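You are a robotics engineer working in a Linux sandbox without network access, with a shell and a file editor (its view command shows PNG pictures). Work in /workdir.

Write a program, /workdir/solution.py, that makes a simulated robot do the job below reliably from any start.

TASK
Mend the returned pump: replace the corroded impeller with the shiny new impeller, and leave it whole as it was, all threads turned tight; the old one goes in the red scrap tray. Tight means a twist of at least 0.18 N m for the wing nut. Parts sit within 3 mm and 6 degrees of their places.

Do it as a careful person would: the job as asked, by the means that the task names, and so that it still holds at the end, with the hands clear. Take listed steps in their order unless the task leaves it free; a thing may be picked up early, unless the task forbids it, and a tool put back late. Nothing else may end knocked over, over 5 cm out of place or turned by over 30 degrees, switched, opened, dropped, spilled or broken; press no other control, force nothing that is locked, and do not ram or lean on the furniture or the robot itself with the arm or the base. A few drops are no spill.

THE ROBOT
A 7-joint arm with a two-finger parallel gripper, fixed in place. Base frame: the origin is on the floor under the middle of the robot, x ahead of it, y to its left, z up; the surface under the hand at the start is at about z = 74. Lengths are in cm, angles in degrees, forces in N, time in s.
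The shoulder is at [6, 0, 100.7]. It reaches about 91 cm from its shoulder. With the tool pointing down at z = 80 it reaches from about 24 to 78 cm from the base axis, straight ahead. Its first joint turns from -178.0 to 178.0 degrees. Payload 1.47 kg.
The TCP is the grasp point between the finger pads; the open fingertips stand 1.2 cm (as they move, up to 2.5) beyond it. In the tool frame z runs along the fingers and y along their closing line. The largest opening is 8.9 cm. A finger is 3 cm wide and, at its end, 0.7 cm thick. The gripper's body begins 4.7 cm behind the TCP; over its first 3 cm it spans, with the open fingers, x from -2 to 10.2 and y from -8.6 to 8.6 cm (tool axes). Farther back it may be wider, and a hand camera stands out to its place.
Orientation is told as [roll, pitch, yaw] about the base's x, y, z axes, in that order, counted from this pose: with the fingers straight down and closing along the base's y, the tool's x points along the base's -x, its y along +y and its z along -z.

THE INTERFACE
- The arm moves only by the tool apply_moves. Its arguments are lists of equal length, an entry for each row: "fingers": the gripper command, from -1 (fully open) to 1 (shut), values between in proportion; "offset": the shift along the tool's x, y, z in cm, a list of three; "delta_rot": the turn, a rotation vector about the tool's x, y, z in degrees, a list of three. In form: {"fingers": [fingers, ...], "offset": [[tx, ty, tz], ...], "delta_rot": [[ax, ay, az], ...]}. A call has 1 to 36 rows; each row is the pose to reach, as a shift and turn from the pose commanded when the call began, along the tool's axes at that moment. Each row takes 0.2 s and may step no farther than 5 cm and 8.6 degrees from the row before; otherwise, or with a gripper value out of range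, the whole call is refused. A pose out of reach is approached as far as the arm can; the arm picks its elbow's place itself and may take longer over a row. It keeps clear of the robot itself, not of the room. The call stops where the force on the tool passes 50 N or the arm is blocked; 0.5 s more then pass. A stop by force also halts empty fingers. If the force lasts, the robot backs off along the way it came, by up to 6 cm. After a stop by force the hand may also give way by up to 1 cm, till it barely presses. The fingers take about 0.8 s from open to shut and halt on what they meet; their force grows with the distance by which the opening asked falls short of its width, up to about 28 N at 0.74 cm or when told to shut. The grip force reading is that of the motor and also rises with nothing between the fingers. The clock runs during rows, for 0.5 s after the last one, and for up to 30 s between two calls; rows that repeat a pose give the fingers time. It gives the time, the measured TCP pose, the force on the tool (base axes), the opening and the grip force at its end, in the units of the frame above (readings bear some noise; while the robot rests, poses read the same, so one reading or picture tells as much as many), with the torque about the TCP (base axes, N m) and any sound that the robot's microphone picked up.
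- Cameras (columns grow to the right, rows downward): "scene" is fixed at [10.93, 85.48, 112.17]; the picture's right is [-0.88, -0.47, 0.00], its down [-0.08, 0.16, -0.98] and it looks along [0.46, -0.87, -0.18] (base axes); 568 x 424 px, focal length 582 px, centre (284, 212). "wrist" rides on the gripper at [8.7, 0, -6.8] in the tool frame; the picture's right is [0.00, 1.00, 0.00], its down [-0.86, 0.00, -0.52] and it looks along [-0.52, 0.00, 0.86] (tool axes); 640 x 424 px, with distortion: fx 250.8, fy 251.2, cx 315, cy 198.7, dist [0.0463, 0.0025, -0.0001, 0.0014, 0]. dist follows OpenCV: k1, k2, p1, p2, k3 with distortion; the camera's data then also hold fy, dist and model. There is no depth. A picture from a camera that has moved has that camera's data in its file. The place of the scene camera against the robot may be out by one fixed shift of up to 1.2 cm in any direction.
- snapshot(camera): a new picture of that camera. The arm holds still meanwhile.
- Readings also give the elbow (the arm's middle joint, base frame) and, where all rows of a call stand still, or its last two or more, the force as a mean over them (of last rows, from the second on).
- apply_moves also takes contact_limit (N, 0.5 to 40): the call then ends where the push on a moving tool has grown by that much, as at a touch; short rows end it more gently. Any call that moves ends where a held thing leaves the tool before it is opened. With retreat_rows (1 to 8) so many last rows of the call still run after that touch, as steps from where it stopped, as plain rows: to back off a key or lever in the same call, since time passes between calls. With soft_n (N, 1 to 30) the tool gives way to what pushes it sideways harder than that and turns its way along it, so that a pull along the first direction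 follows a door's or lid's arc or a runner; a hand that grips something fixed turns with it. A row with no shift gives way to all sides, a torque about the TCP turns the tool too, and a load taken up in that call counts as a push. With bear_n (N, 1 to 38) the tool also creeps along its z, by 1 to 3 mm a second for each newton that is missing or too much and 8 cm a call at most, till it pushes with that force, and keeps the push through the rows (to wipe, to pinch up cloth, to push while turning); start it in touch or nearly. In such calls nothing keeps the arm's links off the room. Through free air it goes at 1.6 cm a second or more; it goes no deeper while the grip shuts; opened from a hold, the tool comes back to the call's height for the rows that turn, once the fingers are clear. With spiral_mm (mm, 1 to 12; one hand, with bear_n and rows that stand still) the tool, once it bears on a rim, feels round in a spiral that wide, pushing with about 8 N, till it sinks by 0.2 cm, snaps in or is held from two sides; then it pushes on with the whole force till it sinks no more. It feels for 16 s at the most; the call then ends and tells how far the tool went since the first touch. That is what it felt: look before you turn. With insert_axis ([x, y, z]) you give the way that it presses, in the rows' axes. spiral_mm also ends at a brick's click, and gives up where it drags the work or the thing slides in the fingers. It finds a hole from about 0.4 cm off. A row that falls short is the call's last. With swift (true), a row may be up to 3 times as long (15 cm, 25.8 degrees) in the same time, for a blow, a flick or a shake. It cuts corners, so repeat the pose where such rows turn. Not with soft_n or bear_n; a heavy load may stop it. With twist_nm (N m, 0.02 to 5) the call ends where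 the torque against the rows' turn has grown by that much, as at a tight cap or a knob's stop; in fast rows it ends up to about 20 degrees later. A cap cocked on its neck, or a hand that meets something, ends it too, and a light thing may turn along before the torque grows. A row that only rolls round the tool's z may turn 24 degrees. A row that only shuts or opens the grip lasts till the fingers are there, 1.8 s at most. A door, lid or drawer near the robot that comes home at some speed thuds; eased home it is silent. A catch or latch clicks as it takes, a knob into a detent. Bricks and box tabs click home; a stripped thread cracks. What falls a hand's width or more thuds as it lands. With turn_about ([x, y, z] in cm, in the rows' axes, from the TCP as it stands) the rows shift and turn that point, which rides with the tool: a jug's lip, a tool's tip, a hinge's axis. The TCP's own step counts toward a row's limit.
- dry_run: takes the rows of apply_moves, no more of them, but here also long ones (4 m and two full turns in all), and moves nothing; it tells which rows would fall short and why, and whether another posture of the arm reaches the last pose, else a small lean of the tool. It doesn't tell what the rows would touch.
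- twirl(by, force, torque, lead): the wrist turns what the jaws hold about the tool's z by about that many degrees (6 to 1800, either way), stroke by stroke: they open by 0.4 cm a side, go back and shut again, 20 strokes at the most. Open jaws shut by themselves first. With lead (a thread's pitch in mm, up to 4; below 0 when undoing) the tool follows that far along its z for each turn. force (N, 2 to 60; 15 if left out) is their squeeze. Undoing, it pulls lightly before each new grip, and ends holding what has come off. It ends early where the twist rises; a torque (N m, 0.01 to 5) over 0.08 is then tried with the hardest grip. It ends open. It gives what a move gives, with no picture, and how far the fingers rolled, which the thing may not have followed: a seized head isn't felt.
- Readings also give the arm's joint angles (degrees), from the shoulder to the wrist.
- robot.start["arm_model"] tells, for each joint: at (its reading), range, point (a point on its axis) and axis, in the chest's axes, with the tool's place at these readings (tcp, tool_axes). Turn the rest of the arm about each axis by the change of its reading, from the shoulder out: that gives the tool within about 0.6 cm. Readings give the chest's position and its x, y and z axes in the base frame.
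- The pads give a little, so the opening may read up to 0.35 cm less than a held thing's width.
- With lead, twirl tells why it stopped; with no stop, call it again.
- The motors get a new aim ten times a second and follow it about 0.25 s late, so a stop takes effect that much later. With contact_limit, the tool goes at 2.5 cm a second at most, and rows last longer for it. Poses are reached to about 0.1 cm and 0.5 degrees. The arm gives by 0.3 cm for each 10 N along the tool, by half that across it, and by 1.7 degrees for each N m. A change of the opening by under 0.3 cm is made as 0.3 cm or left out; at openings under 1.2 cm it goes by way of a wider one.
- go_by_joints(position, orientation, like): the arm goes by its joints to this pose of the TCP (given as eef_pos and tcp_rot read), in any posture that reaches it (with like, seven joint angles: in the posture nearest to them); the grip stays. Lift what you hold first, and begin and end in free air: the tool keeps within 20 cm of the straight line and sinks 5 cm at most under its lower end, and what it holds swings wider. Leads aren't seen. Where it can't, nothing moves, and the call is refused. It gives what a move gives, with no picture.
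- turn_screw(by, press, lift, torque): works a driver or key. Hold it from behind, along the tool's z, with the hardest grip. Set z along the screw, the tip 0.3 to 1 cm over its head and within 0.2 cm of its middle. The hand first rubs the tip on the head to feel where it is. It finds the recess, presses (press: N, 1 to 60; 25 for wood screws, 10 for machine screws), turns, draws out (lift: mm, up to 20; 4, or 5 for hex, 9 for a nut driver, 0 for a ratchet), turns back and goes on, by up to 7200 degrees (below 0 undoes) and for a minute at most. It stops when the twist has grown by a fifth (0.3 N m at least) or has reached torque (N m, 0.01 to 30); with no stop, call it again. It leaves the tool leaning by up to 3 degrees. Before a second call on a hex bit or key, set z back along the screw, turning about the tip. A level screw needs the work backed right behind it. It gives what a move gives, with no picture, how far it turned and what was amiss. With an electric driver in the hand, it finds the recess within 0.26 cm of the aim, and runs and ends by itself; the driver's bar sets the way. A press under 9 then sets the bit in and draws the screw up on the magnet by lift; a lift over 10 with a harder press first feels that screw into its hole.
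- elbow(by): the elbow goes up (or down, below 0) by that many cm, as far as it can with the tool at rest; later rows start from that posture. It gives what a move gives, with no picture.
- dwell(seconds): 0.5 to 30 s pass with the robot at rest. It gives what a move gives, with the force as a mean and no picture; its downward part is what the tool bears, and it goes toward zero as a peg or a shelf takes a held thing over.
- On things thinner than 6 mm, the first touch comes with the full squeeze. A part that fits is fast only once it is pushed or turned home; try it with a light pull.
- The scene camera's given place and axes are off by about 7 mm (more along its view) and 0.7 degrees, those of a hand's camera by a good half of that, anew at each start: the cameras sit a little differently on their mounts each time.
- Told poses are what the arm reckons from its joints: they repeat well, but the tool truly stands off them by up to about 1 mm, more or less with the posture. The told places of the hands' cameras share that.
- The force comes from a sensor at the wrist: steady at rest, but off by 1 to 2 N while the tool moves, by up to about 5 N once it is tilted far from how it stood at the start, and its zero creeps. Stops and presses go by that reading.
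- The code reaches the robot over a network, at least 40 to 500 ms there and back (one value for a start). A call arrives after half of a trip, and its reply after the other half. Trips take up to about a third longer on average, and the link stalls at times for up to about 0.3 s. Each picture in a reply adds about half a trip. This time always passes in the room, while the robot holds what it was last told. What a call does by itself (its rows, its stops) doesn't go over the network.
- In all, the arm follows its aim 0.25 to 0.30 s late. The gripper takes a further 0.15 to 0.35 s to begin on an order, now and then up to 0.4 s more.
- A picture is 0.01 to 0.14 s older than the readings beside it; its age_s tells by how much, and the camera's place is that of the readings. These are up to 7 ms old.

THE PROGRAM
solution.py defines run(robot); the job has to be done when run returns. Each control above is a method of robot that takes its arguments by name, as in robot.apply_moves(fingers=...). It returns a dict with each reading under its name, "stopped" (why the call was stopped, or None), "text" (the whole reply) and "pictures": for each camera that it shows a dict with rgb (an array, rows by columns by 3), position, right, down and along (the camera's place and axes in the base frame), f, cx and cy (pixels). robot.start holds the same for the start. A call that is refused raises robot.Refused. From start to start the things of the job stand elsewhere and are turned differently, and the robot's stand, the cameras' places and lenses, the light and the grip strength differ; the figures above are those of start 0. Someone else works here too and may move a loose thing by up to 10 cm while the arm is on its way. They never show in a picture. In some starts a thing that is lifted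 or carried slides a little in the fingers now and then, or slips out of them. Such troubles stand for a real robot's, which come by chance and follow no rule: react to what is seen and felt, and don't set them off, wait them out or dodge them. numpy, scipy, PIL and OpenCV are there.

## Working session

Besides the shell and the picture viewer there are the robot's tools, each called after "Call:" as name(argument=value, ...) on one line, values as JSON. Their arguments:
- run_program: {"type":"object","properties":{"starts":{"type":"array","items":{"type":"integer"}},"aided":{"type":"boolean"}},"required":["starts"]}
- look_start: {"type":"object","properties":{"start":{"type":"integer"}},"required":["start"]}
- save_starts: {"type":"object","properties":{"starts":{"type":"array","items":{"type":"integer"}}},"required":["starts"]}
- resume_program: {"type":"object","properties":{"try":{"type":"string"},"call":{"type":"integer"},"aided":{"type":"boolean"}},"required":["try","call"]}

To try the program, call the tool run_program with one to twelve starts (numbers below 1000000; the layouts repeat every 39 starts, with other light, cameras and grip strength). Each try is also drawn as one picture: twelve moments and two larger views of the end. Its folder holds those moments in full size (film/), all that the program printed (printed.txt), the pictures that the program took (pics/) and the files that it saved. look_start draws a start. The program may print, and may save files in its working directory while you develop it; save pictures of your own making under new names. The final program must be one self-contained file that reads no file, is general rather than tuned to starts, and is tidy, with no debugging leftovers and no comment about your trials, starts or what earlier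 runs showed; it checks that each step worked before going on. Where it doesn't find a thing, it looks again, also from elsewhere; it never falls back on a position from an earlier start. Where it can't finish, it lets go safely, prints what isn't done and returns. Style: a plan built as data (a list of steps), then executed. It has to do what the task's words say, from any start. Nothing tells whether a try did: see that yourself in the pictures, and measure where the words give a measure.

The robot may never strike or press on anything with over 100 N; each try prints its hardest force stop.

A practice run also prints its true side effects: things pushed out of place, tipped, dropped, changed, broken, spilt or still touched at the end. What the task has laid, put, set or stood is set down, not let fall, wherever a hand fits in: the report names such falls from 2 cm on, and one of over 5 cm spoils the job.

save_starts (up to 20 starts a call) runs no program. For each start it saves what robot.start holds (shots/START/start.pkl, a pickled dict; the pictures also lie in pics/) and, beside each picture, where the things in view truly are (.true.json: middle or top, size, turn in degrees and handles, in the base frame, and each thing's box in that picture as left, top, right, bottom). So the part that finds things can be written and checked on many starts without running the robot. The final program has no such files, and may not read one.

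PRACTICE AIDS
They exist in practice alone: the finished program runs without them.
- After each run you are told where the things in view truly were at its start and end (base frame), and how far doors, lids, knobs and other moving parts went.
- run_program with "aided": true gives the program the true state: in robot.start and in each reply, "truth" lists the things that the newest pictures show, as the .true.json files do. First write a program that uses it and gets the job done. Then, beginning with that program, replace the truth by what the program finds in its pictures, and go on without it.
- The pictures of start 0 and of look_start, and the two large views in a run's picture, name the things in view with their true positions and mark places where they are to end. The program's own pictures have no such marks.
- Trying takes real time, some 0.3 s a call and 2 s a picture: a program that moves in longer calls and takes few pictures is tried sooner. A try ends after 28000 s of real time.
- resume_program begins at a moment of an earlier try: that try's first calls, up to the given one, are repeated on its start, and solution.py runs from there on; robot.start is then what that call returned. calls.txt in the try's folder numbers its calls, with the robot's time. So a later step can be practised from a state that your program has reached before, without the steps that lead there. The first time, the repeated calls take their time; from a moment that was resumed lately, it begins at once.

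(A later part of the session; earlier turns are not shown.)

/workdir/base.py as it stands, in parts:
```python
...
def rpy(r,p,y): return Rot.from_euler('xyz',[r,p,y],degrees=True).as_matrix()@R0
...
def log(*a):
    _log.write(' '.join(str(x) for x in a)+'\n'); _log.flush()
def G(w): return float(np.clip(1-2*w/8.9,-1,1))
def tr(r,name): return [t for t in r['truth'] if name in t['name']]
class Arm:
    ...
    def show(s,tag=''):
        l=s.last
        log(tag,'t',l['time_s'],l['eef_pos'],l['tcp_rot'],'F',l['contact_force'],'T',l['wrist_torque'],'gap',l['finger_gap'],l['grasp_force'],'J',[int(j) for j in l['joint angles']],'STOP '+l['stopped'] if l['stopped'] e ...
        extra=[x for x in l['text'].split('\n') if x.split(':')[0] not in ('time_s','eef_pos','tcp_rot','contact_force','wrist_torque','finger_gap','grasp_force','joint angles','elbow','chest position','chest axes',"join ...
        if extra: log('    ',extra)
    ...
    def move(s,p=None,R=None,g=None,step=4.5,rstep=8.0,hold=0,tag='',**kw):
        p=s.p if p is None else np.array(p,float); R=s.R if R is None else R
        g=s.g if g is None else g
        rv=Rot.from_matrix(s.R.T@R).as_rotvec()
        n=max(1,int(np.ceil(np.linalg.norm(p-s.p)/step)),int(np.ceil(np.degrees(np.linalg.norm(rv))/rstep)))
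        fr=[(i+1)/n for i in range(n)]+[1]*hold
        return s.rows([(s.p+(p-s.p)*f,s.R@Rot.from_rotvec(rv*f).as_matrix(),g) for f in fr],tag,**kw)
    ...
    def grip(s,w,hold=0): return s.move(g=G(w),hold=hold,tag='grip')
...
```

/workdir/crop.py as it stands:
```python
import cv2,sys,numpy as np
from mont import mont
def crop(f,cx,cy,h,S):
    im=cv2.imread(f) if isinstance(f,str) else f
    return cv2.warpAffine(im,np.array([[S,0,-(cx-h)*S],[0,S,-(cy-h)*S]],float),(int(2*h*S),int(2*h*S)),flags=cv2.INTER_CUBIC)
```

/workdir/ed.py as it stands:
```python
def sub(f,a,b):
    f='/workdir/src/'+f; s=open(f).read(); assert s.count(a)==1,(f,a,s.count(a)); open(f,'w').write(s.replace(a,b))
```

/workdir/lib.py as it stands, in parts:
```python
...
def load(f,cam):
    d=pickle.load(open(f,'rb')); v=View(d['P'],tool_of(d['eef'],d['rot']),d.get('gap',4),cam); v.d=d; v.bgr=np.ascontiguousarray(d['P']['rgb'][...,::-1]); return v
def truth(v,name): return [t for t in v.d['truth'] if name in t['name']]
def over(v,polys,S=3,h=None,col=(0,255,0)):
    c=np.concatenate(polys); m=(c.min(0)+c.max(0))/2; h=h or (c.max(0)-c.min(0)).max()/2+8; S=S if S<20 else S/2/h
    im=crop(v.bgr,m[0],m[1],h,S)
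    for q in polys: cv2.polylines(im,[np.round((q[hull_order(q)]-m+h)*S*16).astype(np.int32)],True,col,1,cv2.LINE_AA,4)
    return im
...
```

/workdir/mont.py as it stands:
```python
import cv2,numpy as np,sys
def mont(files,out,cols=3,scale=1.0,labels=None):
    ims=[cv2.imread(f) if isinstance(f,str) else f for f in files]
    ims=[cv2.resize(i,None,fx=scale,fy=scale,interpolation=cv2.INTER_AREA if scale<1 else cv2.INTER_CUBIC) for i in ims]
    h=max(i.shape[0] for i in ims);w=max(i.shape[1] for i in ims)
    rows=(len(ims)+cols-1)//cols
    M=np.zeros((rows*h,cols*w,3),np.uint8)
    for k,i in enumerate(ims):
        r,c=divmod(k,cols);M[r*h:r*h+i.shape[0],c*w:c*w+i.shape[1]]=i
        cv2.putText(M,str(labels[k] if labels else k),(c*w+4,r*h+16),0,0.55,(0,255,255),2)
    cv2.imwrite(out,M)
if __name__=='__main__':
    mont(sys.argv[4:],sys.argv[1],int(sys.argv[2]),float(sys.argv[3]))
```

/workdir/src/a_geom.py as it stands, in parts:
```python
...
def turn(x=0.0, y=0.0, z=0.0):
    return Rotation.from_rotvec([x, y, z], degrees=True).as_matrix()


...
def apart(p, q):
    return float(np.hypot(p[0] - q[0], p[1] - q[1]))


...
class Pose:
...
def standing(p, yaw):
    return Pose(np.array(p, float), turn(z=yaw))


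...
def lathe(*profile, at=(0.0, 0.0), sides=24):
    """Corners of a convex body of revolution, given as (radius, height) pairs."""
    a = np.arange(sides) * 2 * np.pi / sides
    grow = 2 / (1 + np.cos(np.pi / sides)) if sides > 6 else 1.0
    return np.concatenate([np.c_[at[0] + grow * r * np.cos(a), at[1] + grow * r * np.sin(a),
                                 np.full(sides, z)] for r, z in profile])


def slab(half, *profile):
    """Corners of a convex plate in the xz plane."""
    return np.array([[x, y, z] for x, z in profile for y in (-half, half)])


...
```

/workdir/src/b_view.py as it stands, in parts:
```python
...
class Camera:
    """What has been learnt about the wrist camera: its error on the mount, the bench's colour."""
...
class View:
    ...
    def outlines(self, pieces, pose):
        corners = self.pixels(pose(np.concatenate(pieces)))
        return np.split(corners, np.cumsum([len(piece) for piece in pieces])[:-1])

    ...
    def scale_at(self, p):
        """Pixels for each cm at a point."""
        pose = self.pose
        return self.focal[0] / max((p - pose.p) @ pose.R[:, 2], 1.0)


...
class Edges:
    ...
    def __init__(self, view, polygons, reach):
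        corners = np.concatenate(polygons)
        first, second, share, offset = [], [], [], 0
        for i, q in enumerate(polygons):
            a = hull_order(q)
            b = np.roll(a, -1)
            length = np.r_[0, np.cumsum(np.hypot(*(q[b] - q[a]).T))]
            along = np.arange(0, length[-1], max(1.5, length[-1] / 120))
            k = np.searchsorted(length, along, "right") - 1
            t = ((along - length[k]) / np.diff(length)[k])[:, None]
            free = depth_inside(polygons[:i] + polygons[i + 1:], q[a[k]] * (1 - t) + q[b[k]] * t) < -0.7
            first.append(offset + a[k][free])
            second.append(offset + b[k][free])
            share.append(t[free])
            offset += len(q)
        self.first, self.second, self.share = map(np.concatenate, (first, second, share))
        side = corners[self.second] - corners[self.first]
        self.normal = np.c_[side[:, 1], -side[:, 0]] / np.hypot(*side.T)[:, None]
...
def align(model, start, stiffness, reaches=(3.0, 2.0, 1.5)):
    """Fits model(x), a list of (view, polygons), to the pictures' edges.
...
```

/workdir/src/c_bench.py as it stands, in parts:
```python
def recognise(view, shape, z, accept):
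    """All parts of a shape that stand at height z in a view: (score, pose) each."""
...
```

```bash
cd /workdir && cut -c1-130 runs/013_start9/log.txt | grep -v "mean force" | sed 's/J \[.*\]//' ; sed -n '/^>> pick_up new/,/^>> fit_imp/p' runs/012_start1/log.txt | grep -E "^<|SNAP" | cut -c1-100 | head -24; python3 -c "
from crop import *
A='runs/013_start9/'
mont([crop(A+n+'.png',312,240,80,2.2) for n in ('a0','b2','b5','b8')],'v/a.png',4)"
```

```text
  SNAP a0 [('shiny new im', [72.7, -6.5, 75.1], -115.0, 0), ('impeller cov', [42.8, 1.4, 75.3], -88.0, 0), ('wing nut', [69.2, 11.
grip t 503.3 [62.02, -5.0, 84.13] [-0.2, 0.0, -94.6] F [-2.5, 0.4, 0.4] T [-0.01, 0.02, 0.01] gap 2.2 28.0 J [-15, 26, 11, 103, -6
held t 504.7 [62.03, -5.0, 84.13] [-0.3, 0.0, -94.6] F [-3.2, 0.5, 0.4] T [0.0, -0.13, -0.03] gap 2.2 27.8 J [-15, 26, 11, 103, -6
lift t 506.1 [62.03, -5.0, 84.13] [-0.3, 0.0, -94.7] F [-2.8, 0.5, -3.3] T [-0.01, -0.1, -0.04] gap 2.2 28.2 J [-15, 26, 11, 103, 
lift t 507.5 [62.03, -5.0, 84.13] [-0.3, 0.0, -94.7] F [-3.1, 0.5, -5.1] T [0.0, 0.11, 0.0] gap 2.2 27.8 J [-15, 26, 11, 103, -6, 
lift t 508.9 [62.03, -5.0, 84.14] [-0.3, 0.0, -94.7] F [-3.0, 0.4, -10.7] T [-0.02, 0.03, -0.01] gap 2.2 28.5 J [-15, 26, 11, 103,
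  SNAP b2 [('shiny new im', [72.7, -6.5, 75.1], -115.0, 0), ('impeller cov', [42.8, 1.4, 75.3], -88.0, 0), ('wing nut', [69.2, 11.
lift t 510.5 [62.03, -5.0, 84.14] [-0.3, 0.0, -94.7] F [-1.6, 0.1, -13.9] T [-0.02, 0.0, -0.02] gap 2.2 28.2 J [-15, 26, 11, 103, 
lift t 511.9 [62.04, -5.02, 84.21] [-0.3, 0.0, -94.7] F [0.0, -0.2, -16.4] T [-0.04, -0.03, -0.03] gap 2.2 27.6 J [-15, 26, 11, 10
lift t 513.2 [62.04, -4.98, 84.36] [-0.3, 0.0, -94.7] F [-0.1, -0.5, -16.3] T [0.0, 0.0, -0.02] gap 2.2 27.5 J [-15, 26, 11, 103, 
  SNAP b5 [('shiny new im', [72.7, -6.5, 75.1], -115.0, 0), ('impeller cov', [42.8, 1.4, 75.3], -88.0, 0), ('wing nut', [69.2, 11.
lift t 514.8 [62.04, -4.99, 84.45] [-0.3, 0.0, -94.7] F [0.2, -0.5, -16.7] T [0.0, 0.01, -0.03] gap 2.2 27.4 J [-15, 25, 11, 103, 
lift t 516.1 [62.04, -4.98, 84.64] [-0.3, 0.0, -94.7] F [0.1, -0.4, -16.9] T [-0.02, 0.0, -0.03] gap 2.2 28.1 J [-15, 25, 11, 103,
lift t 517.5 [62.03, -4.98, 84.71] [-0.3, 0.0, -94.6] F [0.9, -0.6, -18.3] T [-0.02, -0.03, -0.02] gap 2.2 27.4 J [-15, 25, 11, 10
  SNAP b8 [('shiny new im', [72.7, -6.5, 75.1], -115.0, 0), ('impeller cov', [42.8, 1.4, 75.3], -88.0, 0), ('wing nut', [69.2, 11.
lift t 519.0 [62.03, -4.97, 84.95] [-0.3, 0.0, -94.7] F [-0.1, -0.4, -15.9] T [-0.02, 0.04, -0.05] gap 2.2 27.2 J [-15, 25, 11, 10
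lift t 520.4 [62.03, -4.95, 85.05] [-0.3, 0.0, -94.7] F [0.5, -0.3, -16.5] T [-0.04, 0.03, -0.03] gap 2.2 28.3 J [-15, 25, 11, 103
lift t 521.5 [62.31, -4.96, 86.19] [0.3, 0.0, -94.6] F [0.0, 0.2, 0.4] T [-0.02, 0.0, 0.0] gap 0.0 22.4 J [-15, 24, 12, 102, -6, 5
  SNAP b11 [('shiny new im', [72.7, -6.5, 75.1], -115.0, 0), ('impeller cov', [42.8, 1.4, 75.3], -88.0, 0), ('wing nut', [69.2, 11
    #305 SNAP p025 ('shiny ', [76.1, 24.3, 75.1], 118.0, 0) ('impell', [37.7, 31.0, 75.3], -60.0, 0)
<<<<< best_match [0.96,P(76.00,24.22,73.95 y0.0 t0.0)]
<<<< spot P(76.00,24.22,73.95 y0.0 t0.0) P(76.00,24.25,73.95 y0.0 t0.0)
<<< locate . P(76.00,24.22,73.95 y0.0 t0.0)
<<< easiest P(76.00,24.22,77.61 y-165.0 t8.0) P(76.00,24.22,73.95 y0.0 t0.0)
    #308 SNAP p026 ('shiny ', [76.1, 24.3, 75.1], 118.0, 0) ('impell', [37.7, 31.0, 75.3], -60.0, 0)
<<<< best_match [0.98,P(76.00,24.22,73.95 y0.0 t0.0)]
<<<< hexagon_yaw [-2.43,0.69]
<<<< refine [P(75.98,24.24,73.95 y-20.9 t0.0),0.75]
<<< measure True P(75.98,24.24,73.95 y-20.9 t0.0)
<<< close_on True P(75.98,24.24,73.95 y-20.9 t0.0)
    #313 SNAP p027 ('shiny ', [76.0, 24.3, 76.7], 118.0, 0) ('impell', [37.7, 31.0, 75.3], -60.0, 0)
    #332 SNAP p031 ('shiny ', [44.5, 10.4, 75.1], 112.0, 0) ('impell', [37.7, 31.0, 75.3], -60.0, 0)
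<<<<< best_match [0.97,P(44.48,10.33,73.95 y0.0 t0.0)]
<<<< spot P(44.48,10.33,73.95 y0.0 t0.0) P(44.44,10.35,73.95 y-15.7 t0.0)
<<< locate . P(44.48,10.33,73.95 y0.0 t0.0)
<<< easiest P(44.48,10.33,77.45 y105.0 t0.0) P(44.48,10.33,73.95 y0.0 t0.0)
    #335 SNAP p032 ('shiny ', [44.5, 10.4, 75.1], 112.0, 0) ('impell', [37.7, 31.0, 75.3], -60.0, 0)
<<<< best_match [0.96,P(44.48,10.33,73.95 y0.0 t0.0)]
<<<< hexagon_yaw [-7.65,0.71]
<<<< refine [P(44.47,10.43,73.95 y-12.1 t0.0),0.73]
<<< measure True P(44.47,10.43,73.95 y-12.1 t0.0)
<<< close_on True P(44.47,10.43,73.95 y-12.1 t0.0)
    #340 SNAP p033 ('shiny ', [44.5, 10.4, 76.6], 112.0, 0) ('impell', [37.7, 31.0, 75.3], -60.0, 0)
```

View /workdir/v/a.png

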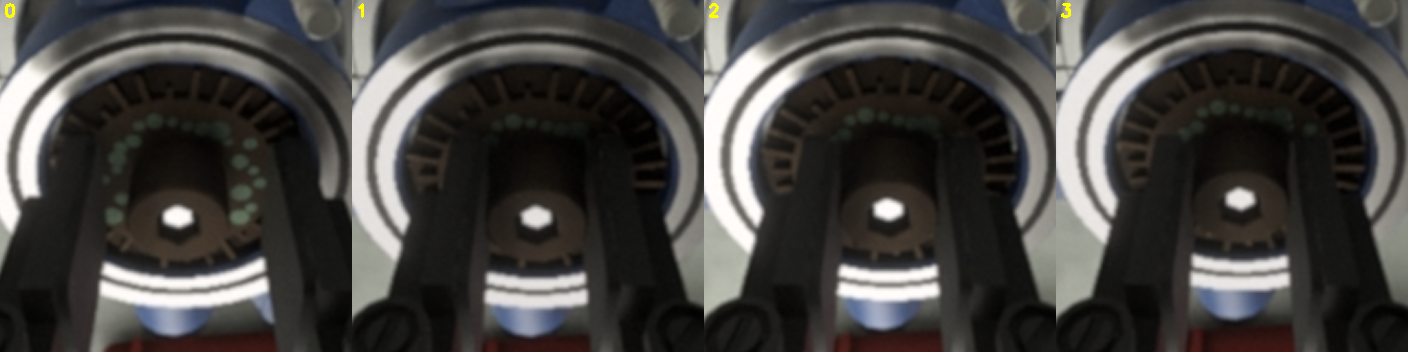

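```bash
cd /workdir && cat > body.py <<'E'
def run(robot):
    a=Arm(robot); a.g=G(3.6); c=np.array([62.02,-5.0,84.1]); R=rpy(0,0,-94.6)
    def z(tag):
        r=robot.snapshot(camera='wrist'); t=tr(r,'corroded'); log('  ==',tag,t and (t[0]['centre'],t[0]['yaw'],t[0].get('tilt'))); return t[0]['centre'][2] if t else 0
    def trial(tag,axis,amp,pull=0.55,cyc=5):
        a.grip(3.6); a.move(c,R,hold=1); a.grip(0); a.move(hold=3,tag='held')
        a.move(c+[0,0,pull],step=0.1,hold=3,tag='pull')
        for rep in range(3):
            rows=[]
            for k in range(cyc*4):
                ang=amp*[1,0,-1,0][k%4]
                Rk=R@Rot.from_rotvec(np.array(axis)*ang,degrees=True).as_matrix()
                piv=np.array([0,0,2.2]); p=c+[0,0,pull+0.15*rep]+R@piv-Rk@piv
                rows+=[(p,Rk,1.)]
            a.rows(rows+[rows[-1]]*3,tag)
            h=z(tag)
            if a.last['stopped'] or h>82.3: break
        a.grip(3.6); h=z('released')
        if h>81.85:
            a.move(c+[0,0,3],R); a.grip(0); a.move(c+[0,0,0.3],step=0.1,contact_limit=35,tag='press'); a.move(c+[0,0,3]); z('pressed')
    trial('still',[1,0,0],0)
    trial('rockx',[1,0,0],3)
    trial('rocky',[0,1,0],5)
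    trial('twist',[0,0,1],8)
    a.grip(3.6); a.move(c,R,hold=1)
    a.last=robot.twirl(by=-30,force=60,lead=-4); a.show('twirl'); z('twirl')
E
cat base.py body.py > solution.py
```

```text
(no output)
```

Call:
resume_program(try="012_start9", call=298, aided=true)

```text
start 9: the program ran to its end; ended at 639 s after 69 calls; force stops 0; side effects: none; picture: runs/014_start9/film.png
truly, at the start (base frame, cm): shiny new impeller middle [72.7, -6.5, 75.1], turned -115.0 degrees; impeller cover middle [61.1, -5.0, 82.8], turned -90.0 degrees; wing nut middle [64.6, -9.6, 83.1], turned -90.0 degrees; wing nut middle [64.6, -0.4, 83.1], turned -90.0 degrees; wing nut middle [56.7, -5.0, 83.1], turned -90.0 degrees; scrap top [63.0, -29.0, 74.4], turned -87.0 degrees
truly, at the end (base frame, cm): shiny new impeller middle [72.7, -6.5, 75.1], turned -115.0 degrees; impeller cover middle [42.8, 1.4, 75.3], turned -88.0 degrees; wing nut middle [69.2, 11.1, 74.9], turned 52.0 degrees; wing nut middle [50.2, -17.5, 74.9], turned -15.0 degrees; wing nut middle [52.7, 9.5, 74.9], turned 100.0 degrees; corroded impeller middle [62.0, -5.0, 81.8], turned -81.0 degrees; scrap top [63.0, -29.0, 74.4], turned -87.0 degrees; red scrap tray middle [63.0, -29.0, 76.0], turned -87.0 degrees; leaflet middle [88.8, -19.9, 87.3], turned -89.0 degrees
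```

```bash
cd /workdir && grep -v "mean force" runs/014_start9/log.txt | grep -vE "^(grip| t)" | sed 's/J \[[^]]*\]//' | cut -c1-200
```

```text
held t 506.5 [61.99, -5.0, 84.07] [0.0, 0.0, -94.6] F [-1.4, 0.2, 1.4] T [0.0, 0.16, -0.01] gap 2.2 28.0  
pull t 508.9 [61.98, -5.0, 84.08] [-0.1, 0.0, -94.6] F [5.4, -0.2, -9.8] T [-0.02, -0.13, 0.0] gap 2.2 27.6  
still t 514.2 [61.98, -5.0, 84.08] [-0.1, 0.0, -94.6] F [5.3, -0.3, -9.7] T [0.0, -0.12, 0.0] gap 2.2 27.8  
  == still ([62.0, -5.0, 81.8], -90.0, 0)
still t 519.5 [61.98, -5.0, 84.08] [-0.1, 0.0, -94.6] F [6.1, -0.3, -11.4] T [-0.02, -0.15, 0.0] gap 2.2 27.8  
  == still ([62.0, -5.0, 81.8], -90.0, 0)
still t 524.8 [61.97, -5.0, 84.09] [-0.1, 0.0, -94.7] F [7.9, -0.4, -14.6] T [-0.02, -0.19, 0.0] gap 2.2 27.5  
  == still ([62.0, -5.0, 81.8], -90.0, 0)
  == released ([62.0, -5.0, 81.8], -90.0, 0)
held t 531.1 [61.97, -5.0, 84.09] [0.0, 0.0, -94.7] F [0.6, 0.3, 0.1] T [0.02, -0.03, 0.0] gap 2.2 28.0  
pull t 533.5 [61.97, -5.0, 84.1] [0.0, 0.0, -94.7] F [5.7, -0.1, -10.9] T [-0.04, -0.11, 0.0] gap 2.2 27.4  
rockx t 538.7 [62.0, -4.98, 84.53] [0.1, 0.0, -94.5] F [0.4, 0.2, -3.8] T [-0.09, -0.14, -0.01] gap 2.2 27.8  
  == rockx ([62.0, -5.0, 81.9], -89.0, 0)
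rockx t 544.0 [62.01, -4.96, 84.71] [0.0, 0.0, -94.5] F [1.0, 0.4, -2.7] T [0.01, 0.07, -0.01] gap 2.2 28.3  
  == rockx ([62.0, -5.0, 82.1], -89.0, 0)
rockx t 549.3 [62.02, -4.97, 84.84] [0.2, 0.0, -94.6] F [0.6, 0.7, -3.1] T [-0.11, -0.07, -0.01] gap 2.2 28.4  
  == rockx ([62.0, -5.0, 82.2], -89.0, 0)
  == released ([62.0, -5.0, 82.2], -89.0, 0)
press t 559.0 [62.09, -4.95, 85.72] [0.3, -0.1, -94.6] F [-9.8, 1.4, 21.8] T [0.04, 0.34, -0.03] gap 0.0 21.2  
  == pressed ([62.0, -5.0, 82.2], -89.0, 1)
held t 565.4 [61.99, -5.01, 84.17] [0.2, 0.0, -94.6] F [1.5, 0.1, 0.3] T [-0.02, -0.17, -0.03] gap 2.2 27.6  
pull t 567.8 [61.99, -5.01, 84.17] [0.1, 0.0, -94.6] F [5.0, -0.2, -8.5] T [-0.06, -0.19, 0.0] gap 2.2 28.4  
rocky t 573.0 [61.97, -4.98, 84.43] [0.0, -0.2, -94.7] F [-1.4, -1.0, -4.6] T [-0.05, 0.06, -0.01] gap 2.15 27.9  
  == rocky ([62.0, -5.0, 81.9], -88.0, 0)
rocky t 578.3 [62.03, -4.86, 84.98] [0.0, 0.2, -94.4] F [-4.1, 0.2, 0.4] T [0.0, 0.19, 0.0] gap 2.15 28.4  
  == rocky ([62.0, -5.0, 81.9], -88.0, 1)
rocky t 583.5 [62.04, -4.87, 85.08] [0.1, 0.2, -94.3] F [-3.5, 0.5, -0.6] T [-0.04, 0.04, 0.01] gap 2.15 27.7  
  == rocky ([62.0, -5.0, 81.9], -88.0, 1)
  == released ([62.0, -5.0, 81.9], -88.0, 1)
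press t 593.7 [62.05, -4.98, 85.37] [0.1, 0.0, -94.8] F [-8.7, 1.0, 17.6] T [-0.02, 0.28, -0.01] gap 0.0 21.0  
  == pressed ([62.0, -5.0, 81.9], -88.0, 1)
held t 599.5 [62.02, -4.95, 84.13] [0.3, 0.1, -94.3] F [2.2, 0.3, 0.3] T [-0.04, -0.11, -0.01] gap 2.15 28.3  
pull t 601.9 [62.02, -4.95, 84.13] [0.2, 0.1, -94.3] F [5.4, -0.1, -8.5] T [-0.04, -0.14, -0.02] gap 2.15 28.0  
twist t 607.1 [62.03, -4.93, 84.6] [-0.2, 0.0, -94.5] F [0.4, 0.3, -2.5] T [-0.02, -0.05, 0.05] gap 2.15 28.2  
  == twist ([62.0, -5.0, 82.3], -88.0, 0)
twist t 612.4 [62.04, -4.94, 84.75] [-0.1, 0.0, -94.4] F [0.7, 0.8, -0.5] T [-0.01, 0.0, 0.04] gap 2.15 28.5  
  == twist ([62.0, -5.0, 82.5], -88.0, 0)
  == released ([62.0, -5.0, 82.5], -88.0, 0)
press t 622.1 [62.1, -4.99, 86.0] [0.2, -0.1, -94.5] F [-10.7, 1.1, 25.8] T [0.0, 0.39, -0.05] gap 0.0 21.1  
  == pressed ([62.0, -5.0, 82.4], -88.0, 3)
twirl t 638.9 [61.99, -4.94, 84.59] [0.1, 0.0, -94.4] F [0.0, 0.2, 0.3] T [-0.01, 0.0, -0.01] gap 3.39 0.0  
  == twirl ([62.0, -5.0, 81.8], -81.0, 0)
```

```bash
cd /workdir && python3 - <<'E'
from ed import sub
sub('b_view.py','''along = np.arange(0, length[-1], max(1.5, length[-1] / 120))
            k = np.searchsorted(length, along, "right") - 1
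            t = ((along - length[k]) / np.diff(length)[k])[:, None]''','''along = np.linspace(0, length[-1], int(min(length[-1] / 1.5, 120)), endpoint=False)
            k = np.searchsorted(length, along, "right") - 1
            t = ((along - length[k]) / np.diff(length)[k])[:, None]''')
E
cat >> lib.py <<'E'
def loadp(f):
    d=pickle.load(open(f,'rb')); v=load(f,Camera(d['error'].copy(),d['grey'])); v.poses={k:Pose(*x) for k,x in d['poses'].items()}
    v.held=d['held'] and (d['held'][0],Pose(*d['held'][1:])); v.stack=d['stack']; return v
E
cat > t5.py <<'E'
from lib import *
ims=[]
def cover(g):
    r,h,rk,hk,ck,rl,hl,wn,z0=g
    LUG=[lathe((rl,z0),(rl,hl),at=(5.3,0),sides=16),slab(wn,(4,z0),(5,z0),(5,hl),(4,hl))]
    return [lathe((r,z0),(r,h),sides=36),lathe((rk,.5),(rk,hk-ck),(rk-ck,hk))]+[p@turn(z=a).T for a in(0,120,240) for p in LUG],[[lathe((rk,1.0),(rk,hk-ck),(rk-ck,hk))]][:0]
def imp(g):
    r0,r1,h,rb,rh,z0,zb=g
    return [lathe((r0,z0),(r1,h),sides=36),lathe((rh,.7),(rh,2.2))],[[lathe((rb,zb),sides=6)]]
for name,shape,fn,g0 in (('impeller cover',COVER,cover,[4.3,.4,1.7,2.5,.2,.8,.6,.45,0]),('shiny',NEW_IMPELLER,imp,[2.9,2.9,.75,.56,1.1,0,2.2])):
  for run in ('012_start1','012_start9'):
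    V=[loadp(f) for f in sorted(glob.glob(f'runs/{run}/p0*.pkl'))[8:]]
    groups={}
    for v in V:
        t=truth(v,name)
        if t and t[0]['centre'][2]<75.4 and not (v.held and v.held[0][-4:]==('over' if shape is COVER else 'ller')): groups.setdefault(tuple(t[0]['centre'])+(t[0]['yaw'],),[]).append(v)
    for key,vs in groups.items():
        found=[(v,[p for s,p in recognise(v,shape,74.,lambda p:apart(p,key)<2.5) if s>0.8]) for v in vs]
        vs=[v for v,f in found if f and v.scale_at(f[0].p)>9]
        if len(vs)<2: continue
        p0=[f[0] for v,f in found if v is vs[0]][0]
        if shape is not COVER: p0=standing(p0.p,key[3])
        def model(x):
            P=standing([x[0],x[1],74.],x[2]); a,m=fn(x[3:])
            return [(v,v.outlines(q,P)) for v in vs for q in [a]+m]
        x,q=align(model,np.r_[p0.p[:2],p0.yaw,g0],np.r_[.1,.1,.05 if shape is COVER else 50,np.full(len(g0),3.)],(3,2,1.5,1.5))
        print(name,run,key,len(vs),x[:3],x[3:],round(q,2))
        M=model(x); n=len(M)//len(vs); k=int(np.argmax([v.scale_at(p0.p) for v in vs]))
        ims.append(over(vs[k],sum((m[1] for m in M[k*n:k*n+n]),[]),400))
mont(ims,'v/a.png',4)
E
OMP_NUM_THREADS=1 python3 t5.py
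```

```text
impeller cover 012_start1 (37.7, 31.0, 75.3, -60.0) 2 [ 38.38  31.34 -30.1 ] [4.4  0.47 1.7  2.5  0.2  0.79 0.56 0.62 0.5 ] 0.96
shiny 012_start1 (76.1, 24.3, 75.1, 118.0) 5 [  75.98   24.24 -242.  ] [2.93 2.95 0.49 0.48 1.01 0.34 2.15] 0.95
shiny 012_start1 (44.5, 10.4, 75.1, 112.0) 3 [  44.48   10.34 -248.  ] [2.87 2.94 0.55 0.48 1.1  0.13 2.16] 0.96
shiny 012_start9 (72.7, -6.5, 75.1, -115.0) 11 [  72.8    -6.43 -115.  ] [2.92 2.94 0.54 0.45 1.1  0.44 2.23] 0.92
```

View /workdir/v/a.png

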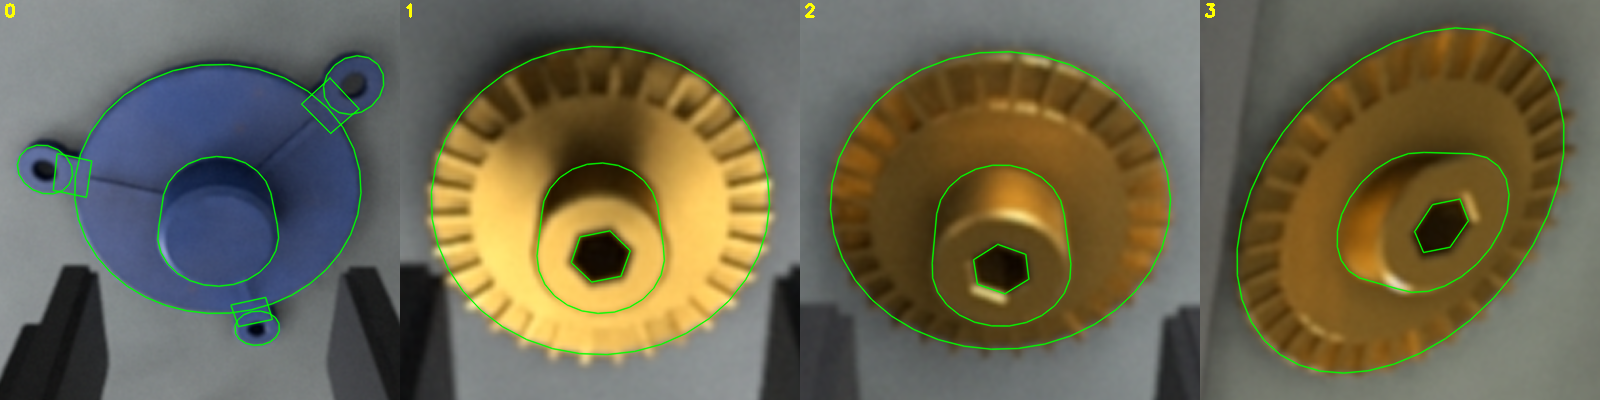

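```bash
cd /workdir && cat > t6.py <<'E'
from lib import *
exec(open('t5.py').read().split('for name,shape')[0].split('ims=[]')[1]); ims=[]
cam=Camera(*pickle.load(open('cams.pkl','rb'))[4])
for shape,fn,g0,files,yaw in ((COVER,cover,[4.4,.4,1.7,2.5,.2,.8,.6,.55,0],['009_start4/'+n for n in('cover7','cover6','open0','open1','open2','open3')]+['010_start4/old0','010_start4/shaft2'],None),(NEW_IMPELLER,imp,[2.9,2.94,.55,.48,1.1,0.1,2.16],['010_start4/'+n for n in('new0','new1','new2','old6')],-130)):
    vs=[load(f'runs/{f}.pkl',cam) for f in files]
    p0=max(recognise(vs[0],shape,74.,lambda p:p[0]<50),key=lambda t:t[0])[1]
    if yaw: p0=standing(p0.p,yaw)
    def model(x):
        P=standing([x[0],x[1],74.],x[2]); a,m=fn(x[3:])
        return [(v,v.outlines(q,P)) for v in vs for q in [a]+m]
    x,q=align(model,np.r_[p0.p[:2],p0.yaw,g0],np.r_[.1,.1,.05 if shape is COVER else 50,np.full(len(g0),3.)],(3,2,1.5,1.5))
    print(x[:3],x[3:],round(q,2))
    M=model(x); n=len(M)//len(vs)
    for k in range(3): ims.append(over(vs[k if shape is not COVER or k<2 else 6],sum((m[1] for m in M[(k if shape is not COVER or k<2 else 6)*n:][:n]),[]),480))
mont(ims,'v/a.png',3)
E
OMP_NUM_THREADS=1 python3 t6.py
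```

```text
[ 44.17  19.1  -59.97] [4.38 0.64 1.68 2.64 0.22 0.78 0.71 0.61 0.15] 0.98
[  42.54  -11.58 -130.  ] [2.93 2.95 0.54 0.5  1.07 0.35 2.19] 0.88
```

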